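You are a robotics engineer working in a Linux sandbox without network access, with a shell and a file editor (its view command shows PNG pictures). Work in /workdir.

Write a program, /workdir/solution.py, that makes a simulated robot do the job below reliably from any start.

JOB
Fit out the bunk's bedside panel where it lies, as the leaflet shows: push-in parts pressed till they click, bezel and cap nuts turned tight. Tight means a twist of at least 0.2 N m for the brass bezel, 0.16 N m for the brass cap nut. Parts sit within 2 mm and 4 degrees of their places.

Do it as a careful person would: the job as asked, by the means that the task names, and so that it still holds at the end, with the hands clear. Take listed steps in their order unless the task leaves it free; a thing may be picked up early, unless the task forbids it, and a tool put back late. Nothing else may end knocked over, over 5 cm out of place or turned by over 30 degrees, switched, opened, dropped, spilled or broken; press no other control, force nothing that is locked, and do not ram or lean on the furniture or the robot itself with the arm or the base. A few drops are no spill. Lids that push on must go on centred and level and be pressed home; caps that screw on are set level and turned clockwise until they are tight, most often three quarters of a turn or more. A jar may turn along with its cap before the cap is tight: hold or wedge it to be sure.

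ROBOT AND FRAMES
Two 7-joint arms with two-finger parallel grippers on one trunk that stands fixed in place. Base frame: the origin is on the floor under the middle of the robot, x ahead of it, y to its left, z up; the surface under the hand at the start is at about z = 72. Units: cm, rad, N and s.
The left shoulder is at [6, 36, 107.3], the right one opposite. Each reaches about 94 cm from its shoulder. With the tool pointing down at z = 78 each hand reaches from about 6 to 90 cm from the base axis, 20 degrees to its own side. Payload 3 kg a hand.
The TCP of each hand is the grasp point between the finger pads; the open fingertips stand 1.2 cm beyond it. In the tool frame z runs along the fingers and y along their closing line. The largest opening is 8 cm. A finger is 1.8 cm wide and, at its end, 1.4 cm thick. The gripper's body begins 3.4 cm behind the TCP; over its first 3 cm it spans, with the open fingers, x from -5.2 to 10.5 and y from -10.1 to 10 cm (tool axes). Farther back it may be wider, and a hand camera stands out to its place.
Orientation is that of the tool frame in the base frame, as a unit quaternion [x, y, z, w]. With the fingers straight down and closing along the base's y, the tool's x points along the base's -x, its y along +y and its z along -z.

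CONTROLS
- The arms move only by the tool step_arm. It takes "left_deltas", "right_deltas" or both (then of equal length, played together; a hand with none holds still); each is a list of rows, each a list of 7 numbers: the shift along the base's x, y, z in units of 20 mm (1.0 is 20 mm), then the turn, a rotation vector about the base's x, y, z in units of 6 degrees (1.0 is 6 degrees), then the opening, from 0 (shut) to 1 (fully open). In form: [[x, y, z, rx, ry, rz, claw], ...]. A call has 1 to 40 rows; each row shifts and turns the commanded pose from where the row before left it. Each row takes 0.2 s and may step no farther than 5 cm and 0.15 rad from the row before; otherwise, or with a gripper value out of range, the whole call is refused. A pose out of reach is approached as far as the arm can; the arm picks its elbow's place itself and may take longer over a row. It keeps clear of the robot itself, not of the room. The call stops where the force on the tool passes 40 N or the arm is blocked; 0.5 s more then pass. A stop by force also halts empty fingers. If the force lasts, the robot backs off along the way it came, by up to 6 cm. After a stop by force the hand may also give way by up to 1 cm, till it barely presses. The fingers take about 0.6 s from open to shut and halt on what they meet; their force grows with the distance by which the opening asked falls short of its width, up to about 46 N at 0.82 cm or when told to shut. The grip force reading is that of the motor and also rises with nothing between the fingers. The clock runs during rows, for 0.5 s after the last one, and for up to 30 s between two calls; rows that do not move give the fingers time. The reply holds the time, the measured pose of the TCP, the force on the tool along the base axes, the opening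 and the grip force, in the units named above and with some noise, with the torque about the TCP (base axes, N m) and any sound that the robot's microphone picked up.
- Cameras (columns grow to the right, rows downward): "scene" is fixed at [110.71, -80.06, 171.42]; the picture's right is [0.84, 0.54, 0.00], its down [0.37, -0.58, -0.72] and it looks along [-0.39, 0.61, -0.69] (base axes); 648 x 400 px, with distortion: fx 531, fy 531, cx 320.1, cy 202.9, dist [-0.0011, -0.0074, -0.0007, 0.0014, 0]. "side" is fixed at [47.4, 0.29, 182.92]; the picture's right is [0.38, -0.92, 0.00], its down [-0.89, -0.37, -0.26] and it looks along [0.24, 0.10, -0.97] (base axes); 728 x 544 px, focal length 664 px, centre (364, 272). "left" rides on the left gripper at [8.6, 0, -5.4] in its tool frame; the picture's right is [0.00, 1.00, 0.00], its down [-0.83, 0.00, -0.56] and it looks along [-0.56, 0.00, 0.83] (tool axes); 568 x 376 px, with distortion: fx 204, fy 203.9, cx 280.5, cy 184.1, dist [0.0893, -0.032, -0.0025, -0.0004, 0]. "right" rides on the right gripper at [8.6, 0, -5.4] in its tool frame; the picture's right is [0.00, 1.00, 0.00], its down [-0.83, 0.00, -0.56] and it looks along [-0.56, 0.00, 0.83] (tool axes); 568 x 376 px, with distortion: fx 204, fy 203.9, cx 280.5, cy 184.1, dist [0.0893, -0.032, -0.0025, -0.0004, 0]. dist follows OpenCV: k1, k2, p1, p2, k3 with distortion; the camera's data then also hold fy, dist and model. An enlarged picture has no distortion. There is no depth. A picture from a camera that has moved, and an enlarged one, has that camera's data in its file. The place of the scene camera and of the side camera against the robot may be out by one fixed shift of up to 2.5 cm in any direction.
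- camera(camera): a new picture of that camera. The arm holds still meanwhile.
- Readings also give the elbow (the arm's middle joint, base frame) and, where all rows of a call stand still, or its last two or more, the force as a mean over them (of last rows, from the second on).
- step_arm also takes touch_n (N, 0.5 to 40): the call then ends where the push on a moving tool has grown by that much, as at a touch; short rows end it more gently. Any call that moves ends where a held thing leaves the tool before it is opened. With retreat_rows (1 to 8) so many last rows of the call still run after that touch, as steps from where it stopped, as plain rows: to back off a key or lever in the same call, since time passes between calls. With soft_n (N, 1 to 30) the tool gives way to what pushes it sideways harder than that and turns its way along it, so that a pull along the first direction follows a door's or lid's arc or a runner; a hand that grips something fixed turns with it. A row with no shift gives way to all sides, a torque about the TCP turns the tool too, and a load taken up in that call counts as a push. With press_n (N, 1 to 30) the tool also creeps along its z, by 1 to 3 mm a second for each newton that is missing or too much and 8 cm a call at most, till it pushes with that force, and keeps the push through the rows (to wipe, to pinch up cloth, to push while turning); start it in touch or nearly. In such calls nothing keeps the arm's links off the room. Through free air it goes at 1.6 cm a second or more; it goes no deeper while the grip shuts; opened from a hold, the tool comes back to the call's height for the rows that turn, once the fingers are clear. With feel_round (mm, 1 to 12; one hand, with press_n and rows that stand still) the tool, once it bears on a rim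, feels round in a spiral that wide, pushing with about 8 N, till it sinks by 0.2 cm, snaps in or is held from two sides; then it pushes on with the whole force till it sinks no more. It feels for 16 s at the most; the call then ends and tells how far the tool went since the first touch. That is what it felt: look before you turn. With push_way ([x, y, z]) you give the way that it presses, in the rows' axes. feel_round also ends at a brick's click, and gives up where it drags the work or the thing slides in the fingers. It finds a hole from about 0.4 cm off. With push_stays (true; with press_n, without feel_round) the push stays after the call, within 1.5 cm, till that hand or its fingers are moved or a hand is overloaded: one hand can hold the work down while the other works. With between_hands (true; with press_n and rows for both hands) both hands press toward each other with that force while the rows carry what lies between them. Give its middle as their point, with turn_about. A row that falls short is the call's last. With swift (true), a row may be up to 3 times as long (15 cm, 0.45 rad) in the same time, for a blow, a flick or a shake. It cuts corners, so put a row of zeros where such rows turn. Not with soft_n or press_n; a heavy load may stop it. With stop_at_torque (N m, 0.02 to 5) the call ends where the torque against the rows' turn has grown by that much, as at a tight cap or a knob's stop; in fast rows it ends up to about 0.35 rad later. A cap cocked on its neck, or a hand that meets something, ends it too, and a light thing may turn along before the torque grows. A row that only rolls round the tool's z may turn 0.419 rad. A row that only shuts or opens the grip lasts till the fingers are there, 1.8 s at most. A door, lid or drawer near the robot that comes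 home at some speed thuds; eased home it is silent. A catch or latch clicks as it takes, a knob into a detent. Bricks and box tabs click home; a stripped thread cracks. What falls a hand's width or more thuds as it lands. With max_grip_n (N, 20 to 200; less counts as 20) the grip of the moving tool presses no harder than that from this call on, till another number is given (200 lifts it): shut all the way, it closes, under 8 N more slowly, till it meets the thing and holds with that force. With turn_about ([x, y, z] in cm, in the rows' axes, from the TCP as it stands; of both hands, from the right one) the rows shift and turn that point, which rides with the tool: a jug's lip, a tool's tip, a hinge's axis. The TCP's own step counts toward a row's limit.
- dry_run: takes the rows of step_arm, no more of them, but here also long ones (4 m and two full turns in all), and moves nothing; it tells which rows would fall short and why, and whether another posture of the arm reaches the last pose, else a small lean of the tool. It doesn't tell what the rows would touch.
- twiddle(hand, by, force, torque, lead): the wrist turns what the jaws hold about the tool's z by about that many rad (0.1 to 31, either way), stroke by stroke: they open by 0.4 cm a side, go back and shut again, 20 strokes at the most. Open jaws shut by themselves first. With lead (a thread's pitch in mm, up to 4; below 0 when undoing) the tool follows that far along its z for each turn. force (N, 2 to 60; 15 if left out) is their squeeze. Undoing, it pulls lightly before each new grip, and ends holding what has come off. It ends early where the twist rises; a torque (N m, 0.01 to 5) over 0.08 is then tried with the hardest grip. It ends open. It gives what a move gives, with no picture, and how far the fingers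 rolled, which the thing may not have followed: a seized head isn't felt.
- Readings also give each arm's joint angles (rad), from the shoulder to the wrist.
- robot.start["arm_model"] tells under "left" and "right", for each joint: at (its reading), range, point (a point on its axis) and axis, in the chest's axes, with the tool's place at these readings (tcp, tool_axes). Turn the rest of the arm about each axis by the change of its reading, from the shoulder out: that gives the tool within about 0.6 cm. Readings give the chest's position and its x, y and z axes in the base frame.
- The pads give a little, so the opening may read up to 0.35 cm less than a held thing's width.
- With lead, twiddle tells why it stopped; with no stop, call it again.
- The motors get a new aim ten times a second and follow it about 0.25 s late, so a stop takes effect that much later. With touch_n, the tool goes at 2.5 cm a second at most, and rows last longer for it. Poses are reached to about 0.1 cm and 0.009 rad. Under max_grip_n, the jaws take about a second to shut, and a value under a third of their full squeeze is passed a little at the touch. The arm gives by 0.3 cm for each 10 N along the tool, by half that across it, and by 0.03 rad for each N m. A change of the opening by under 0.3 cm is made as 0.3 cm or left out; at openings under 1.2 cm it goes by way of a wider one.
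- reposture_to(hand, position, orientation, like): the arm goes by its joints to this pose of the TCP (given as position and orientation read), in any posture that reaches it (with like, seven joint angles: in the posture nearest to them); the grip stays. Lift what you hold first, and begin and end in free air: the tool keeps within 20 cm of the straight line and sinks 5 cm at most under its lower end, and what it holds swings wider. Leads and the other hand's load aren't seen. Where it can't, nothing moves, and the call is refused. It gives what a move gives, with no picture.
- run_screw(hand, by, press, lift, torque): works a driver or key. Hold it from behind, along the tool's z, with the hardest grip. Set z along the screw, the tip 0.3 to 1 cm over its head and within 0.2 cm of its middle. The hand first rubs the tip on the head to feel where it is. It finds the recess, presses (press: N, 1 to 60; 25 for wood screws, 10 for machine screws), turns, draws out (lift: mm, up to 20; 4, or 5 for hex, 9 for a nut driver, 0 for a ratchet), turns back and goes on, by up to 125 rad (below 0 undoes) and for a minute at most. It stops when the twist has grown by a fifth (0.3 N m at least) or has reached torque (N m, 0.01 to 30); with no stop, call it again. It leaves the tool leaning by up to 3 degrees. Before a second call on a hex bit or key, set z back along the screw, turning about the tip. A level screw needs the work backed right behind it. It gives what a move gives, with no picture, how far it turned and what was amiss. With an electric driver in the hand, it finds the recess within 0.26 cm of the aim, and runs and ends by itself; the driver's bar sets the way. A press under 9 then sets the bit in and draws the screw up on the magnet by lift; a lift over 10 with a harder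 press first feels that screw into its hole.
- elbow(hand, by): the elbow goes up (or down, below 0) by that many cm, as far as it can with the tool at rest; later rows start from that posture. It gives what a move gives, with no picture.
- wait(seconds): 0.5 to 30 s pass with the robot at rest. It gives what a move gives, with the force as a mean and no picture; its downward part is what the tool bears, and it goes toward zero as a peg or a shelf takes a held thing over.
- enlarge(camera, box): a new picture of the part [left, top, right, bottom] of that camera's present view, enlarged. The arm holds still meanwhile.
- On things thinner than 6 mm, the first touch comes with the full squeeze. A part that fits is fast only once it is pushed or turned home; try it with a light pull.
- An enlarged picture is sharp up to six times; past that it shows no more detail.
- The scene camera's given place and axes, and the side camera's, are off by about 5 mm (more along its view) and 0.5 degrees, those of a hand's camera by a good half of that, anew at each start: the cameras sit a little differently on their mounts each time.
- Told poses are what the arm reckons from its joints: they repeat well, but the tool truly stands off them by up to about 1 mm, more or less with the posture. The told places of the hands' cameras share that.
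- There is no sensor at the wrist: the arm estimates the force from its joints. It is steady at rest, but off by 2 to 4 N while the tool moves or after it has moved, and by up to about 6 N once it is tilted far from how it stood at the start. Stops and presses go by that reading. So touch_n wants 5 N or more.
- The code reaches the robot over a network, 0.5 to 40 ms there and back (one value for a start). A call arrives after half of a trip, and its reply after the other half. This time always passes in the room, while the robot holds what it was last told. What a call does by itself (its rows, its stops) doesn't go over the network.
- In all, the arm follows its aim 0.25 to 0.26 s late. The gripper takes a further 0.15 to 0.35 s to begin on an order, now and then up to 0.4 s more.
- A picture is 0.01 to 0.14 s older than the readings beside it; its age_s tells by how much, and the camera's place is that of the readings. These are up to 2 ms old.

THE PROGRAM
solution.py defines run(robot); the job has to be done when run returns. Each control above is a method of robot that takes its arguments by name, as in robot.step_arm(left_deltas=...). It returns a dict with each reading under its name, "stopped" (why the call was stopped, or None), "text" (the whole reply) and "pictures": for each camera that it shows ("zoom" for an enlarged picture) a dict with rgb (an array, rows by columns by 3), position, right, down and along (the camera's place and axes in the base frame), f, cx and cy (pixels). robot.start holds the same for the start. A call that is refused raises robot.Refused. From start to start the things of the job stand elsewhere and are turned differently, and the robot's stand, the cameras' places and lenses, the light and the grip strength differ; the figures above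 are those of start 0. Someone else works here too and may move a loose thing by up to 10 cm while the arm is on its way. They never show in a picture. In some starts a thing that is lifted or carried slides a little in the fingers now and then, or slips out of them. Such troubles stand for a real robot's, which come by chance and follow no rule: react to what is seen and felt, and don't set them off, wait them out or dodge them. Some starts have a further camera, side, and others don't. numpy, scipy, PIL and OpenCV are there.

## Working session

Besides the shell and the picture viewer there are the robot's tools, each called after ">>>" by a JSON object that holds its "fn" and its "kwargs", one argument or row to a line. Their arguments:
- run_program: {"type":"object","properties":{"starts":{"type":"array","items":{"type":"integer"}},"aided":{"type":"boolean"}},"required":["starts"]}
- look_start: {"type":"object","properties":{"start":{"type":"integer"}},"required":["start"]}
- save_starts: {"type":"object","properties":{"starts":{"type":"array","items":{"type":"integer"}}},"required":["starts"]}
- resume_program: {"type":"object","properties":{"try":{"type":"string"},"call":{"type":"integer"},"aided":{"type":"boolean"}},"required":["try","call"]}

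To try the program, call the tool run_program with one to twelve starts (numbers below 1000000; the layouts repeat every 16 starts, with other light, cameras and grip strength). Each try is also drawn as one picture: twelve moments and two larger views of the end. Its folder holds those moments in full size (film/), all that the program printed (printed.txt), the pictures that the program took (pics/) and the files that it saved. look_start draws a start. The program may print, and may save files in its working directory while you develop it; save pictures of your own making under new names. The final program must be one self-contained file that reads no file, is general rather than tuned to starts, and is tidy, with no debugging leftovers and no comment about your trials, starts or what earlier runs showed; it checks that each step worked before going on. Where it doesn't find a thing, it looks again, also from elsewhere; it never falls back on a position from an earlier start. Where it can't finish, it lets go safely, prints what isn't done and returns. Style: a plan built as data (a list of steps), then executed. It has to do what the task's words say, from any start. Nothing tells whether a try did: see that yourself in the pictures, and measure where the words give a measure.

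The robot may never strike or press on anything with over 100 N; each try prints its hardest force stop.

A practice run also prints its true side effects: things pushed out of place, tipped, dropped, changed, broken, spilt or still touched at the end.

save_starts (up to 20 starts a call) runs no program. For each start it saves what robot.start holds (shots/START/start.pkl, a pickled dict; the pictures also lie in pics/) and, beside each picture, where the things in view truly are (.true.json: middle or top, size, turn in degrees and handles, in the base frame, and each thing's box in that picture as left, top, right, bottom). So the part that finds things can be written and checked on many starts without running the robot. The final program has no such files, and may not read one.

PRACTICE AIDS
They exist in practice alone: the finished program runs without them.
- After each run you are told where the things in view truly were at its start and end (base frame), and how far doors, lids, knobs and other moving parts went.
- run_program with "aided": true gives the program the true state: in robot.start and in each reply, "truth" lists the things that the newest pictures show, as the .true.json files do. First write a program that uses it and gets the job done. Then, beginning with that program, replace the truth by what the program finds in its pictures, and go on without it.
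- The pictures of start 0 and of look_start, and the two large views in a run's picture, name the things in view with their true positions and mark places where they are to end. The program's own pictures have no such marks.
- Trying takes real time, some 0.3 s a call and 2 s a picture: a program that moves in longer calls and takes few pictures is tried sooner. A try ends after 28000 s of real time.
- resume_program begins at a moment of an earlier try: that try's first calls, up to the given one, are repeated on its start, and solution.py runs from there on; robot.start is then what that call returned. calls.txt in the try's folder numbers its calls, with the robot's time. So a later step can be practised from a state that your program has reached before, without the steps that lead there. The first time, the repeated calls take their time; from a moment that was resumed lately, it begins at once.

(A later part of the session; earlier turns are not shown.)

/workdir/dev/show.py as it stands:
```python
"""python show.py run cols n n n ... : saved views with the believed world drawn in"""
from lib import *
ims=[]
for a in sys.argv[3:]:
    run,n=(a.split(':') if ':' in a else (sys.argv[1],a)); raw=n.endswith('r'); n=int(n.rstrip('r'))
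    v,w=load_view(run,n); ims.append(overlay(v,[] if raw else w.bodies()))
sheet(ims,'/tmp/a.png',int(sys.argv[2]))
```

```bash
cd /workdir && cut -c1-260 runs/010_start0/log.txt | head -42 | sed 's/ M\[.*\]//' ; grep -v "step[0-9]*  ->" runs/010_start0/log.txt | tail -n +5 | cut -c1-250 | sed 's/ M\[[^]]*\]//'
```

```text
zero rows
   #124 175s l step2  -> [77.12 16.99 82.76] y-164.6 t0.2 r-0.1 w6.38 F[-2.9  4.1 -0.6] 
   #125 176s l step2  -> [77.12 16.99 82.75] y-164.6 t0.2 r-0.1 w6.38 F[-2.8  4.  -0.6] 
   #126 177s l step2  -> [77.12 16.99 82.76] y-164.6 t0.2 r-0.1 w6.38 F[-2.7  4.  -0.6] 
small steps x
   #127 178s l step1  -> [77.13 16.99 82.76] y-164.6 t0.2 r-0.1 w6.38 F[-2.8  4.1 -0.5] 
   #128 178s l step1  -> [77.03 16.93 82.77] y-164.6 t0.2 r-0.1 w6.38 F[-2.   3.6 -0.4] 
   #129 179s l step1  -> [76.98 17.03 82.77] y-164.6 t0.2 r-0.1 w6.38 F[-1.8  3.7  0.5] 
   #130 180s l step1  -> [76.98 16.96 82.74] y-164.6 t0.2 r-0.1 w6.38 F[-1.5  3.6  0.8] 
   #131 180s l step1  -> [76.98 16.97 82.74] y-164.6 t0.2 r-0.1 w6.38 F[-1.6  3.6  1.1] 
   #132 181s l step1  -> [76.87 17.   82.76] y-164.6 t0.2 r-0.0 w6.38 F[-1.4  1.8  0.3] 
   #133 182s l step1  -> [76.86 16.99 82.74] y-164.6 t0.2 r-0.1 w6.38 F[-1.4  1.8  0.3] 
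   #134 182s l step1  -> [76.86 16.99 82.74] y-164.6 t0.2 r-0.1 w6.38 F[-1.3  1.7  0.2] 
   #135 183s l step1  -> [76.86 16.99 82.74] y-164.6 t0.2 r-0.1 w6.38 F[-1.3  1.8  0.1] 
   #136 184s l step1  -> [76.86 16.99 82.74] y-164.6 t0.2 r-0.1 w6.38 F[-1.4  1.6  0.3] 
   #137 185s l step1  -> [76.86 16.99 82.74] y-164.6 t0.2 r-0.1 w6.38 F[-1.4  1.7  0.4] 
   #138 185s l step1  -> [76.94 16.96 82.75] y-164.6 t0.2 r-0.1 w6.38 F[-2.   2.8  0.3] 
   #139 186s l step1  -> [76.94 16.97 82.75] y-164.6 t0.2 r-0.1 w6.38 F[-2.   2.6  0.2] 
   #140 187s l step1  -> [77.01 17.05 82.75] y-164.6 t0.2 r-0.1 w6.38 F[-3.   1.8  0.8] 
   #141 188s l step1  -> [77.07 16.93 82.77] y-164.6 t0.2 r-0.1 w6.38 F[-3.5  2.4  0.9] 
   #142 188s l step1  -> [77.07 16.94 82.77] y-164.6 t0.2 r-0.1 w6.38 F[-3.6  2.6  0.7] 
small steps y
   #143 189s l step1  -> [77.07 16.94 82.77] y-164.6 t0.2 r-0.1 w6.38 F[-3.5  2.4  1. ] 
   #144 190s l step1  -> [77.11 17.08 82.76] y-164.6 t0.2 r-0.0 w6.38 F[-3.1  2.3  1.6] 
   #145 190s l step1  -> [77.11 17.07 82.76] y-164.6 t0.2 r-0.1 w6.38 F[-3.2  2.2  1.5] 
   #146 191s l step1  -> [77.11 17.08 82.76] y-164.6 t0.2 r-0.1 w6.38 F[-3.1  2.3  1.6] 
   #147 192s l step1  -> [77.06 17.18 82.76] y-164.6 t0.2 r-0.0 w6.38 F[-3.4  2.   1. ] 
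   #148 192s l step1  -> [77.15 17.22 82.74] y-164.6 t0.2 r-0.1 w6.38 F[-2.8  2.1  0.9] 
   #149 193s l step1  -> [77.15 17.22 82.75] y-164.6 t0.2 r-0.1 w6.38 F[-2.8  2.1  0.8] 
   #150 194s l step1  -> [77.07 17.18 82.77] y-164.6 t0.2 r-0.1 w6.38 F[-2.2  1.7  0.8] 
   #151 194s l step1  -> [77.13 17.08 82.76] y-164.6 t0.2 r-0.1 w6.38 F[-2.9  2.2  0.9] 
   #152 195s l step1  -> [77.13 17.08 82.77] y-164.6 t0.2 r-0.1 w6.38 F[-2.8  2.3  0.9] 
   #153 196s l step1  -> [77.13 17.08 82.77] y-164.6 t0.2 r-0.1 w6.38 F[-3.   2.3  0.9] 
   #154 197s l step1  -> [77.09 16.92 82.77] y-164.6 t0.2 r-0.1 w6.38 F[-3.5  3.6  0.8] 
servo
   #155 198s l step3  -> [74.99 15.03 84.01] y-165.1 t-0.3 r-0.2 w6.67 F[-1.4  1.3  1.8] 
   #156 199s l step2  -> [74.99 15.04 83.99] y-165.1 t0.1 r0.5 w6.67 F[-2.8  1.9  1.6] 
   #157 200s l step2  -> [75.02 15.   83.99] y-165.1 t0.3 r-0.2 w6.67 F[-1.7  3.2  0.8] 
   #158 200s l step2  -> [75.02 15.01 84.01] y-165.1 t-0.3 r-0.2 w6.67 F[-2.4  2.7  0.6] 
   #159 201s l step2  -> [75.01 15.   84.  ] y-165.1 t-0.3 r-0.2 w6.67 F[-2.4  2.6  0.7] 
   #160 202s l step2  -> [74.95 14.99 83.99] y-165.1 t0.1 r0.5 w6.67 F[-2.2  0.9  1.6] 
MOVE rocker insert r g[1.38 0.02 2.6 ] w2.44 | [87.5  -9.22 74.22] y-174.0 t-26.2 r-0.0 -> put [ 62.94 -10.63  77.36] y-91.8 t-26.2 r-0.2 cost 21.3 ROUGH
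MOVE rocker insert r g[1.38 0.02 2.6 ] w2.44 | [87.5  -9.22 74.22] y-174.0 t-26.2 r-0.0 -> put [ 62.94 -10.63  77.36] y-91.8 t-26.2 r-0.2 cost 21.3 ROUGH
   #163 v059 r zoom6.0 
      fit ['rocker insert'] views[59] shift[-0.07 -0.03  0.04] turn[ 0.06 -0.03 -0.18] q0.72 len1313 
   #165 v060 r zoom4.9 
      fit ['rocker insert'] views[60] shift[ 0.02 -0.01  0.  ] turn[ 0.04  0.03 -0.06] q0.73 len1630 
   #167 221s r step3 {'touch_n': 10} -> [87.39 -9.19 74.23] y-174.6 t-26.4 r-0.1 w3.45 F[0.2 0.  0.8] 
   #174 237s r step4 {'touch_n': 6} -> [ 62.99 -10.68  77.34] y-91.8 t-26.4 r-0.3 w2.30 F[-0.5  0.8 -0.2] stopped in row 4 (right hand): TOUCH; 
MOVE rocker insert r g[ 0.9 -0.   2.3] w2.40 | [ 63.   -10.33  76.88] y90.0 t30.0 r0.0 -> put [ 63.41 -10.26  77.48] y-60.0 t-60.0 r0.0 cost 13.1
   #180 v061 r zoom5.2 
      fit ['rocker insert'] views[61] shift[ 0.   -0.1   0.05] turn[-0.01  0.05 -1.61] q0.78 len1747 
   #182 v062 r zoom6.0 
      fit ['rocker insert'] views[62] shift[ 0.    0.03 -0.01] turn[ 0.14  0.04 -0.08] q0.75 len2306 
   #184 256s r step4 {'touch_n': 10} -> [ 63.05 -10.47  76.89] y88.1 t30.4 r0.3 w3.40 F[1.5 1.5 0.1] 
   #190 v063 r zoom5.4 
      fit ['rocker insert'] views[63] shift[-0.02  0.03  0.03] turn[ 0.44  3.07 -0.37] q0.67 len1860 
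   #192 269s r step4 {'touch_n': 6} -> [ 63.41 -10.22  77.74] y-60.6 t-57.2 r-0.4 w2.30 F[-0.4  0.5  0.4] stopped in row 4 (right hand): TOUCH; 
MOVE rocker insert l g[-0.   -0.45  3.3 ] w1.60 | [62.59 -9.67 78.48] y30.0 t0.0 r0.0 -> SEAT [77.01  0.52 77.23] y-0.0 t-0.0 r0.0 cost 6.4
   #197 v064 l zoom6.0 
      fit ['rocker insert'] views[64] shift[0.06 0.05 0.1 ] turn[ 0.16 -0.27 -0.17] q0.61 len1367 
   #199 v065 l zoom4.8 
      fit ['rocker insert'] views[65] shift[-0.07 -0.06  0.11] turn[0.01 0.01 0.17] q0.73 len1549 
   #201 284s l step3 {'touch_n': 10} -> [62.6  -9.7  78.71] y29.9 t0.4 r0.0 w2.58 F[-2.3  0.4  0.9] 
   #205 v066 l zoom3.1 
      fit ['rocker insert'] views[66] shift[-0.12  0.01  0.  ] turn[-0.09  7.01  0.02] q0.64 len803 
      fit ['panel', 'mounting frame'] views[66] shift[ 0.22 -0.08 -0.  ] turn[-0.    0.01  0.06] q0.88 len2546 
   #207 v067 l zoom3.4 
      fit ['rocker insert'] views[67] shift[-0.03 -0.    0.06] turn[ 0.1  -0.52 -0.13] q0.62 len885 
      fit ['panel', 'mounting frame'] views[67] shift[-0.03 -0.01  0.  ] turn[-0.    0.   -0.03] q0.79 len1999 
goal [77.66  0.43 73.93] nominal [77.46  0.52 73.93]
home tool [77.06  0.42 77.3 ] y-0.1 t6.5 r0.0 room (array([-0.03]), array([0.5]))
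   #209 293s l step9 {'touch_n': 8} -> [77.02  0.42 79.34] y-0.3 t6.4 r0.0 w1.48 F[-2.6  1.   2.3] stopped in row 3 (left hand): TOUCH; 
depth left 2.0416762100664414
   #210 295s l step8 {'press_n': 10, 'push_way': [0, 0, -1], 'soft_n': 3} -> [76.99  0.42 79.32] y-0.3 t6.9 r0.0 w1.48 F[-3.3  1.8  9.4] 
depth left 2.021676210066431
   #211 297s l step8 {'press_n': 20, 'push_way': [0, 0, -1], 'soft_n': 3} -> [76.84  0.44 79.15] y-0.5 t7.7 r-0.2 w1.48 F[-6.4  1.9 20.9] 
depth left 1.8516762100664437
   #212 299s l step8 {'press_n': 30, 'push_way': [0, 0, -1], 'soft_n': 3} -> [76.7   0.43 79.02] y-0.3 t9.1 r-0.1 w1.48 F[-5.2  0.1 27.3] 
depth left 1.721676210066434
   #213 v068 l zoom3.7 
   #218 v069 l zoom3.7 
MOVE charging insert r g[0.9 0.  3.3] w2.00 | [ 57.99 -30.08  73.97] y-45.4 t-30.0 r-0.1 -> put [ 63.41 -10.26  78.48] y120.0 t60.0 r-0.0 cost 15.3
   #221 v070 r zoom6.1 
      fit ['charging insert'] views[70] shift[ 0.08 -0.11  0.03] turn[ 0.18  0.11 -0.2 ] q0.96 len1114 
   #223 v071 r zoom5.0 
      fit ['charging insert'] views[71] shift[ 0.   -0.02 -0.04] turn[ 0.05  0.02 -0.  ] q0.96 len1322 
   #225 324s r step4 {'touch_n': 10} -> [ 58.07 -30.24  73.87] y-45.3 t-30.3 r0.0 w3.02 F[1.4 1.2 0.7] 
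   #231 v072 r zoom3.7 
      fit ['charging insert'] views[72] shift[-0.02  0.02  0.03] turn[-0.14 -0.39  0.08] q0.89 len1125 
   #233 336s r step4 {'touch_n': 6} -> [ 63.45 -10.16  78.53] y120.2 t59.9 r-0.1 w1.90 F[-1.6  0.6  2.4] 
MOVE charging insert r g[0.  0.  3.3] w2.00 | [63.   -9.43 78.48] y120.0 t0.0 r-0.0 -> SEAT [77.46 -2.28 77.23] y90.0 t0.0 r0.0 cost 5.8
   #238 v073 r zoom6.0 
      fit ['charging insert'] views[73] shift[-0.01  0.04  0.02] turn[-0.04  0.02  0.2 ] q0.49 len1855 
   #240 v074 r zoom4.7 
      fit ['charging insert'] views[74] shift[-0.01  0.01  0.02] turn[-0.08 -0.03 -0.07] q0.53 len2025 
   #242 347s r step3 {'touch_n': 10} -> [63.   -9.34 78.59] y119.9 t-0.1 r-0.2 w3.00 F[ 0.1  1.9 -0.3] 
   #248 v075 r zoom3.0 
      fit ['charging insert'] views[75] shift[-0.02 -0.01  0.03] turn[-0.29 -0.14 -0.09] q0.55 len1150 
      fit ['panel', 'mounting frame'] views[75] shift[0.13 0.04 0.  ] turn[ 0.    0.   -0.02] q0.88 len1437 
   #250 v076 r zoom3.5 
      fit ['charging insert'] views[76] shift[ 0.04  0.   -0.  ] turn[-0.    0.2  -0.07] q0.53 len1339 
      fit ['panel', 'mounting frame'] views[76] shift[-0.   -0.01 -0.01] turn[-0.    0.    0.11] q0.70 len1371 
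goal [77.59 -2.24 73.93] nominal [77.46 -2.28 73.93]
home tool [77.58 -2.22 77.33] y89.9 t0.1 r-0.3 room (array([0.09]), array([0.28]))
   #252 357s r step9 {'touch_n': 8} -> [77.63 -2.26 79.26] y89.8 t0.2 r0.1 w1.90 F[ 1.8  1.2 -0.7] stopped in row 3 (right hand): TOUCH; 
depth left 1.9341770063160482
   #253 359s r step8 {'press_n': 10, 'push_way': [0, 0, -1], 'soft_n': 3} -> [77.6  -2.25 77.51] y89.9 t0.1 r-0.7 w1.90 F[-2.2  0.6  8.9] 
depth left 0.18417700631604816
   #254 361s r step8 {'press_n': 20, 'push_way': [0, 0, -1], 'soft_n': 3} -> [77.57 -2.24 77.5 ] y89.8 t0.2 r-1.2 w1.90 F[-0.4 -0.8 20.4] 
depth left 0.17417700631604305
   #255 364s r step8 {'press_n': 30, 'push_way': [0, 0, -1], 'soft_n': 3} -> [77.59 -2.28 77.35] y89.8 t0.4 r-1.4 w1.90 F[-1.7 -0.2 28.9] heard: snap
depth left 0.024177006316037364
   #256 v077 r zoom3.6 
   #261 v078 r zoom3.8 
MOVE dimmer insert r g[0.9 0.  2.3] w2.40 | [ 87.05 -22.8   74.12] y33.2 t15.1 r-0.1 -> put [63.14 -9.78 77.28] y120.0 t15.0 r-0.0 cost 17.5
   #263 v079 r zoom4.7 
      fit ['dimmer insert'] views[79] shift[ 0.17  0.02 -0.06] turn[ 0.18 -0.14 -0.05] q0.72 len1184 
   #265 v080 r zoom4.6 
      fit ['dimmer insert'] views[80] shift[0.05 0.04 0.02] turn[ 0.21 -0.06  0.11] q0.81 len1517 
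   #267 384s r step4 {'touch_n': 10} -> [ 87.26 -22.79  73.98] y33.2 t15.7 r0.4 w3.45 F[0.3 3.7 1.4] 
   #272 v081 r zoom3.9 
      fit ['dimmer insert'] views[81] shift[-0.02  0.02 -0.05] turn[ 0.1   0.2  -0.02] q0.81 len996 
   #274 393s r step4 {'touch_n': 6} -> [63.2  -9.89 77.08] y119.9 t15.5 r-0.1 w2.30 F[-0.5  1.8  1.8] stopped in row 4 (right hand): TOUCH; 
MOVE dimmer insert r g[ 0.45 -0.    2.3 ] w2.40 | [63.16 -9.86 76.83] y-60.0 t-60.0 r0.0 -> put [62.96 -9.93 77.48] y90.0 t30.0 r0.0 cost 11.7
   #279 v082 r zoom4.6 
      fit ['dimmer insert'] views[82] shift[ 0.12 -0.2   0.02] turn[ 0.1  -0.1   0.13] q0.65 len981 
   #281 v083 r zoom3.9 
      fit ['dimmer insert'] views[83] shift[ 0.02 -0.07  0.05] turn[ 0.19 -0.11  0.03] q0.67 len1096 
   #283 412s r step5 {'touch_n': 10} -> [ 63.36 -10.18  76.89] y-59.6 t-60.1 r0.4 w3.38 F[-0.6  0.3  0.2] 
   #289 v084 r zoom2.9 
      fit ['dimmer insert'] views[84] shift[-0.06 -0.03 -0.02] turn[-0.22 -0.37  0.31] q0.67 len1041 
   #291 425s r step4 {'touch_n': 6} -> [62.97 -9.89 77.63] y90.3 t29.7 r-0.4 w2.35 F[-0.7  1.3 -1.5] stopped in row 4 (right hand): TOUCH; 
MOVE dimmer insert r g[ 0.  -0.   3.3] w2.40 | [63.   -9.4  78.48] y90.0 t0.0 r0.0 -> SEAT [77.46 -5.38 77.23] y90.0 t0.0 r0.0 cost 5.5
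   #295 v085 r zoom5.8 
      fit ['dimmer insert'] views[85] shift[-0.03  0.23 -0.06] turn[-0.61 -0.1   0.12] q0.75 len1319 
   #297 v086 r zoom4.6 
      fit ['dimmer insert'] views[86] shift[ 0.01  0.06 -0.02] turn[-0.54  0.05  0.07] q0.75 len1378 
   #299 433s r step4 {'touch_n': 10} -> [62.96 -9.05 78.41] y90.0 t-1.4 r-0.2 w3.42 F[-0.8  1.3  1.3] 
   #303 v087 r zoom2.6 
      fit ['dimmer insert'] views[87] shift[-0.06 -0.02  0.03] turn[-0.12  0.6  -0.08] q0.72 len829 
      fit ['panel', 'mounting frame'] views[87] shift[0.12 0.03 0.  ] turn[ 0.    0.   -0.05] q0.80 len1290 
   #305 v088 r zoom2.9 
      fit ['dimmer insert'] views[88] shift[-0.01  0.02  0.03] turn[-0.13  0.13 -0.02] q0.73 len922 
      fit ['panel', 'mounting frame'] views[88] shift[-0.    0.01 -0.  ] turn[0.   0.   0.06] q0.71 len1554 
goal [77.58 -5.34 73.93] nominal [77.46 -5.38 73.93]
home tool [77.58 -5.37 77.3 ] y89.9 t0.7 r-0.2 room (array([0.05]), array([0.37]))
   #307 443s r step9 {'touch_n': 8} -> [77.59 -5.32 77.37] y89.8 t0.6 r-0.4 w2.25 F[0.6 2.4 1.8] stopped in row 8 (right hand): TOUCH; 
depth left 0.06999183520876784
   #308 445s r step8 {'press_n': 10, 'push_way': [0, 0, -1], 'soft_n': 3} -> [77.59 -5.33 77.32] y89.8 t0.8 r-0.5 w2.25 F[-1.  1. 10.] 
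depth left 0.01999183520875647
   #309 447s r step8 {'press_n': 20, 'push_way': [0, 0, -1], 'soft_n': 3} -> [77.61 -5.24 77.21] y89.8 t0.6 r-0.4 w2.25 F[-3.8 -0.1 19.7] heard: snap
depth left -0.09000816479124296
   #310 v089 r zoom3.0 
   #315 v090 r zoom3.7 
MOVE lamp module l g[-0.6  0.   3.1] w4.00 | [89.72 36.63 75.1 ] y-0.0 t15.0 r0.0 -> SEAT [76.66 17.54 77.38] y-60.0 t15.0 r0.0 cost 12.4
   #318 v091 l zoom4.4 
      fit ['lamp module'] views[91] shift[-0.05  0.01  0.08] turn[-0.02 -0.02 -0.01] q0.73 len3103 
   #320 v092 l zoom4.1 
      fit ['lamp module'] views[92] shift[-0.01 -0.02  0.03] turn[0.   0.19 0.  ] q0.56 len2178 
   #322 464s l step3 {'touch_n': 10} -> [89.66 36.65 75.28] y0.1 t14.6 r-0.1 w5.00 F[-0.5  0.2  4.2] 
   #327 v093 l zoom2.5 
      fit ['lamp module'] views[93] shift[-0.03  0.01 -0.01] turn[-0.31 -0.3   0.04] q0.70 len1759 
      fit ['panel', 'mounting frame'] views[93] shift[ 0.13 -0.14 -0.01] turn[0.   0.01 0.03] q0.58 len2100 
   #329 v094 l zoom3.0 
      fit ['lamp module'] views[94] shift[-0.03 -0.02 -0.02] turn[-0.04  0.26  0.06] q0.68 len2096 
      fit ['panel', 'mounting frame'] views[94] shift[ 0.05 -0.06 -0.01] turn[ 0.    0.01 -0.14] q0.52 len1916 
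goal [77.14 16.82 74.26] nominal [76.96 17.02 74.28]
home tool [76.82 17.38 77.37] y-60.1 t14.9 r-0.4 room (array([-0.72]), array([0.5]))
   #331 476s l step10 {'touch_n': 8} -> [76.8  17.39 78.41] y-60.2 t15.1 r-0.3 w3.85 F[-2.3  1.2 -0.8] stopped in row 7 (left hand): TOUCH; 
depth left 1.0367612739248244
   #332 478s l step8 {'press_n': 10, 'push_way': [0, 0, -1], 'soft_n': 3} -> [76.8  17.39 78.39] y-60.2 t15.3 r-0.1 w3.85 F[-3.5  1.8 10.4] 
depth left 1.0167612739248284
   #333 480s l step8 {'press_n': 20, 'push_way': [0, 0, -1], 'soft_n': 3} -> [76.81 17.37 77.96] y-60.1 t15.5 r-0.1 w3.85 F[-5.2  0.2 20.3] heard: snap
depth left 0.5867612739248216
   #334 v095 l zoom3.2 
   #339 v096 l zoom3.1 
STATE six after call 339
```

```bash
cd /workdir/dev && python show.py 010_start0 3 60 62 63 65 66 67 68r 69r 96; grep -A6 "#255 \|#333 " ../runs/010_start0/log.txt | cut -c1-200
```

```text
   #255 364s r step8 {'press_n': 30, 'push_way': [0, 0, -1], 'soft_n': 3} -> [77.59 -2.28 77.35] y89.8 t0.4 r-1.4 w1.90 F[-1.7 -0.2 28.9] M[-0.17  0.08 -0.06] heard: snap
depth left 0.024177006316037364
   #256 v077 r zoom3.6 
   #257 366s r step3  -> [77.59 -2.28 77.35] y89.8 t0.4 r-1.4 w3.00 F[0.3 1.  0.5] M[-0.03 -0.1  -0.03] 
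   #258 367s r step2  -> [77.11 -2.48 77.15] y89.9 t0.4 r-0.4 w3.00 F[ 1.6  2.5 -1.2] M[-0.15 -0.01 -0.05] 
   #259 368s r step2  -> [77.6  -2.19 79.15] y89.8 t0.1 r-1.4 w3.00 F[ 1.   1.4 -1.9] M[-0.14 -0.03 -0.07] 
   #260 369s r step2  -> [77.58 -2.23 82.15] y89.8 t0.1 r-1.4 w3.00 F[-0.2  2.  -0.5] M[-0.19 -0.16 -0.1 ] 
--
   #333 480s l step8 {'press_n': 20, 'push_way': [0, 0, -1], 'soft_n': 3} -> [76.81 17.37 77.96] y-60.1 t15.5 r-0.1 w3.85 F[-5.2  0.2 20.3] M[-0.07 -0.06  0.21] heard: snap
depth left 0.5867612739248216
   #334 v095 l zoom3.2 
   #335 482s l step3  -> [76.8  17.38 77.96] y-60.1 t15.5 r-0.1 w5.05 F[-2.2  0.6  2.7] M[ 0.01 -0.15  0.22] 
   #336 483s l step2  -> [76.63 17.48 78.91] y-60.2 t14.9 r-0.1 w5.05 F[-1.5  1.  -1.7] M[-0.2  -0.18 -0.13] 
   #337 484s l step2  -> [76.73 17.34 80.08] y-59.5 t15.6 r-0.1 w5.05 F[-3.3 -0.6 -1.5] M[ 0.03 -0.29 -0.04] 
   #338 485s l step2  -> [76.71 17.37 83.1 ] y-59.5 t15.6 r-0.1 w5.05 F[-1.3  0.7  0.7] M[-0.01 -0.15 -0.07] 
```

View /tmp/a.png

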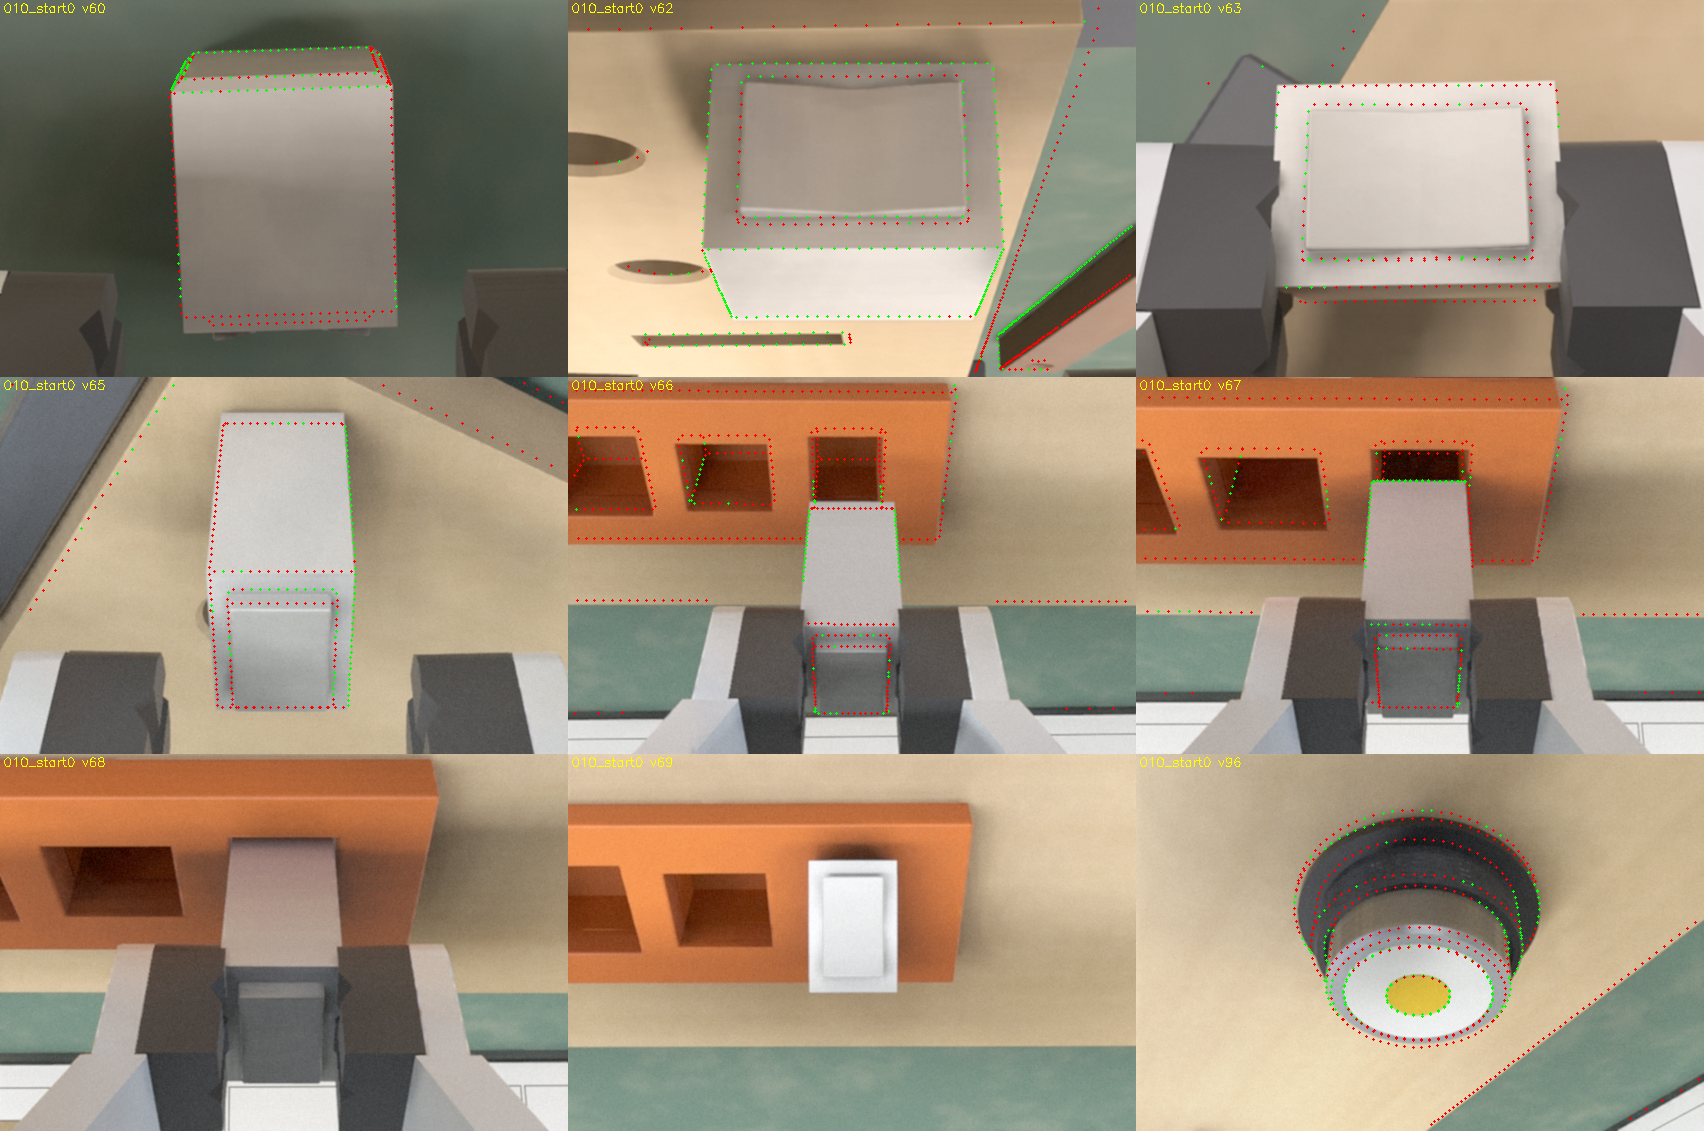

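```bash
cd /workdir/dev && cat gfit.py | head -120; python show.py 010_start0 3 70 71 72 73 74 78r 80 83 86
```

```text
"""development tool: fit shape dimensions, poses and camera mounts to saved pictures"""
import sys, pickle, glob
sys.path.insert(0,'/workdir/dev')
from a_geom import *
from PIL import Image
from scipy.ndimage import map_coordinates
np.set_printoptions(precision=3, suppress=True, linewidth=170)
M0=pose([8.6,0,-5.4],np.array([[0,1,0],[-.8276,0,-.5614],[-.5614,0,.8276]]).T)
def orth(R):
    u,_,v=np.linalg.svd(R); return u@v
def fingers(w):
    ps=[]
    for s in (1,-1):
        ps+= [box(2.0,1.6,-1.0,1.3,at=(0,s*(w/2+.7))), box(2.3,2.8,-3.6,-0.9,at=(0,s*(w/2+1.3)))]
    return Shape(*ps, box(5,20,-10,-3.3), spacing=5)
def d0(start,h):
    D=pickle.load(open(f'/workdir/shots/{start}/start.pkl','rb')); c=D['pictures'][h]
    T=pose(c['position'],orth(np.array([c['right'],c['down'],c['along']]).T))@inv(M0)
    return T[:3,3]-D[h+'_position']
class V:
    def __init__(s,f,src='off',start=0):
        d=pickle.load(open(f+'.pkl','rb')); s.d=d; s.name=f.split('/')[-1]; s.hand=d['cam']
        s.rgb=np.array(Image.open(f+'.png').convert('RGB')); s.img=cv2.GaussianBlur(s.rgb.astype(np.float32),(0,0),1.0)
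        s.T=pose(d['position'],orth(np.array([d['right'],d['down'],d['along']]).T))
        if src=='off': s.T=shifted(s.T,-d0(start,s.hand))
        if src=='tcp': s.T=pose(*d[s.hand+'_pose'])@M0
        if src=='mix': s.T=pose((pose(*d[s.hand+'_pose'])@M0)[:3,3],s.T[:3,:3])
        s.f,s.c=d['f'],np.array([d['cx'],d['cy']]); s.fing=fingers(d.get(s.hand+'_w',8))
    def proj(s,T,P):
        q=apply(inv(T),P); return q[:,:2]/q[:,2:]*s.f+s.c
def small(t): return pose(t[:3],cv2.Rodrigues(np.array(t[3:],float))[0])
def match(v,T,shape,To,R,sig,occl=()):
    eye=apply(inv(To),T[:3,3]); P,D=shape.outline(eye); vis=~shape.hides(P,eye)
    W=apply(To,P); tool=T@inv(M0)
    vis&=~v.fing.hides(apply(inv(tool),W),M0[:3,3],0.15)
    for sh,Tt in occl: vis&=~sh.hides(apply(inv(Tt),W),apply(inv(Tt),T[:3,3]),-0.02)
    uv=v.proj(T,W); t=unit(v.proj(T,W+0.01*D@To[:3,:3].T)-uv); n=np.c_[-t[:,1],t[:,0]]
    H,Wd=v.rgb.shape[:2]; vis&=(uv[:,0]>4)&(uv[:,0]<Wd-5)&(uv[:,1]>4)&(uv[:,1]<H-5)&(apply(inv(T),W)[:,2]>1)
    s=np.arange(-R-1,R+1.01,0.5); g=0
    for k in (-2,-1,0,1,2):
        xy=(uv+k*t)[:,None]+s[None,:,None]*n[:,None]
        g=g+cv2.remap(v.img,xy[...,0].astype(np.float32),xy[...,1].astype(np.float32),cv2.INTER_LINEAR,borderMode=cv2.BORDER_REPLICATE)/5
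    g=np.linalg.norm(g[:,2:]-g[:,:-2],axis=2); s=s[1:-1]
    pk=np.zeros_like(g); pk[:,1:-1]=g[:,1:-1]*((g[:,1:-1]>=g[:,2:])&(g[:,1:-1]>g[:,:-2]))
    k=np.clip(np.argmax(pk*np.exp(-0.5*(s/sig)**2),1),1,len(s)-2); i=np.arange(len(k))
    a,b,c=g[i,k-1],g[i,k],g[i,k+1]; off=s[k]+0.5*np.clip(0.5*(a-c)/np.minimum(a-2*b+c,-1e-6),-1,1)
    w=np.clip((pk[i,k]-1.5)/6,0,1)*vis
    return dict(uv=uv,n=n,off=off,w=w,vis=vis,pt=uv+off[:,None]*n,P=P)
def solve(views,build,par,free,T0,odof,cal,calfree=False,viewsig=(0.02,0.0007),sched=(12,8,5,3,2,1.5,1.5),occl=(),quiet=False,pixfree=False):
    """par: dict of dims; odof: indices of the object twist that are free"""
    par=dict(par); cal={k:np.array(c,float) for k,c in cal.items()}; To=T0.copy()
    keys=[(v.hand,tuple(v.d[v.hand+'_q'])) for v in views]; uk=list(dict.fromkeys(keys)); gi=[uk.index(k) for k in keys]; vd=np.zeros((len(uk),6)); pix=np.zeros(2)
    hands=sorted({v.hand for v in views}) if calfree else []
    def cam(i,dc=0,dv=0): return views[i].T@small(cal[views[i].hand]+dc)@small(vd[gi[i]]+dv)
    for sig in sched:
        shape=build(**par); sh2={k:build(**{**par,k:par[k]+1e-4}) for k in free}
        nf,no=len(free),len(odof); n=nf+no+6*len(hands)+6*len(uk)+2; Hs=np.zeros((n,n)); b=np.zeros(n); ms=[]
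        for i,v in enumerate(views):
            v.c=np.array([v.d['cx'],v.d['cy']])+PIX+pix
            T=cam(i); m=match(v,T,shape,To,int(sig*2.5+1),sig,occl); ms.append(m); P=m['P']; J=np.zeros((len(P),n)); eye=apply(inv(To),T[:3,3])
            def dd(T_,W): return ((v.proj(T_,W)-m['uv'])*m['n']).sum(1)/1e-4
            for j,k in enumerate(free):
                P2=sh2[k].outline(eye)[0]
                if len(P2)==len(P) and np.abs(P2-P).max()<0.01: J[:,j]=dd(T,apply(To,P2))
            for j,k in enumerate(odof): J[:,nf+j]=dd(T,apply(nudged(To,np.eye(6)[k]*1e-4),P))
            W=apply(To,P); o=nf+no+6*len(hands)+6*gi[i]
            for k in range(6):
                J[:,o+k]=dd(cam(i,0,np.eye(6)[k]*1e-4),W)
                if hands: J[:,nf+no+6*hands.index(v.hand)+k]=J[:,o+k]
            J[:,-2:]=m['n']
            w=m['w']/(1+(m['off']/(sig/2))**2)**2/(sig/1.5)**2/1.0
            Hs+=J.T@(J*w[:,None]); b+=J.T@(w*m['off'])
        pr=np.r_[np.full(nf,1/0.3**2),np.full(no,1e-2),np.tile(np.repeat([1/0.3**2,1/0.005**2],3),len(hands)),np.tile(np.repeat(1/np.array(viewsig)**2,3),len(uk)),[1 if pixfree else 1e10]*2]
        cur=np.r_[np.zeros(nf+no),*[cal[h] for h in hands],vd.ravel(),pix]
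        C=np.linalg.inv(Hs+np.diag(pr)); d=C@(b-pr*cur)
        for j,k in enumerate(free): par[k]+=d[j]
        tw=np.zeros(6); tw[list(odof)]=d[nf:nf+no]; To=nudged(To,tw)
        for j,h in enumerate(hands): cal[h]+=d[nf+no+6*j:][:6]
        vd+=d[nf+no+6*len(hands):-2].reshape(-1,6); pix+=d[-2:]
    if not quiet:
        print(' '.join(f'{k}={par[k]:.3f}'+(f'({np.sqrt(C[j,j]):.2f})' if C[j,j]>1e-4 else '') for j,k in enumerate(free)))
        print('pose',To[:3,3],np.degrees(rotvec(To[:3,:3])), 'rms', np.sqrt(np.mean(np.concatenate([m['off'][(m['w']>.5)&(abs(m['off'])<2)] for m in ms])**2)).round(3), 'pix',pix)
        for h in hands: print(h,cal[h][:3],np.degrees(cal[h][3:]))
    return dict(par=par,T=To,cal=cal,vd=vd[gi],ms=ms,views=views)
PIX=np.array([-.5,0])
def draw(res,out,cols=3,sel=None,scale=1):
    ims=[]
    for v,m in zip(res['views'],res['ms']):
        if sel and not any(s in v.name for s in sel): continue
        im=cv2.resize((255*(v.rgb/255.)**0.7).astype(np.uint8),None,fx=scale,fy=scale)
        for uv,w,off,vis in zip(m['uv'],m['w'],m['off'],m['vis']):
            if vis: cv2.circle(im,tuple(np.round((uv+.5)*scale-.5).astype(int)),1,(0,255,0) if w>.2 and abs(off)<1.2 else (255,0,0),-1)
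        cv2.putText(im,v.name,(3,12),0,0.4,(255,255,0)); ims.append(cv2.resize(im,(568*scale,377*scale)))
    while len(ims)%cols: ims.append(ims[0]*0)
    Image.fromarray(np.vstack([np.hstack(ims[i:i+cols]) for i in range(0,len(ims),cols)])).save(out)
```

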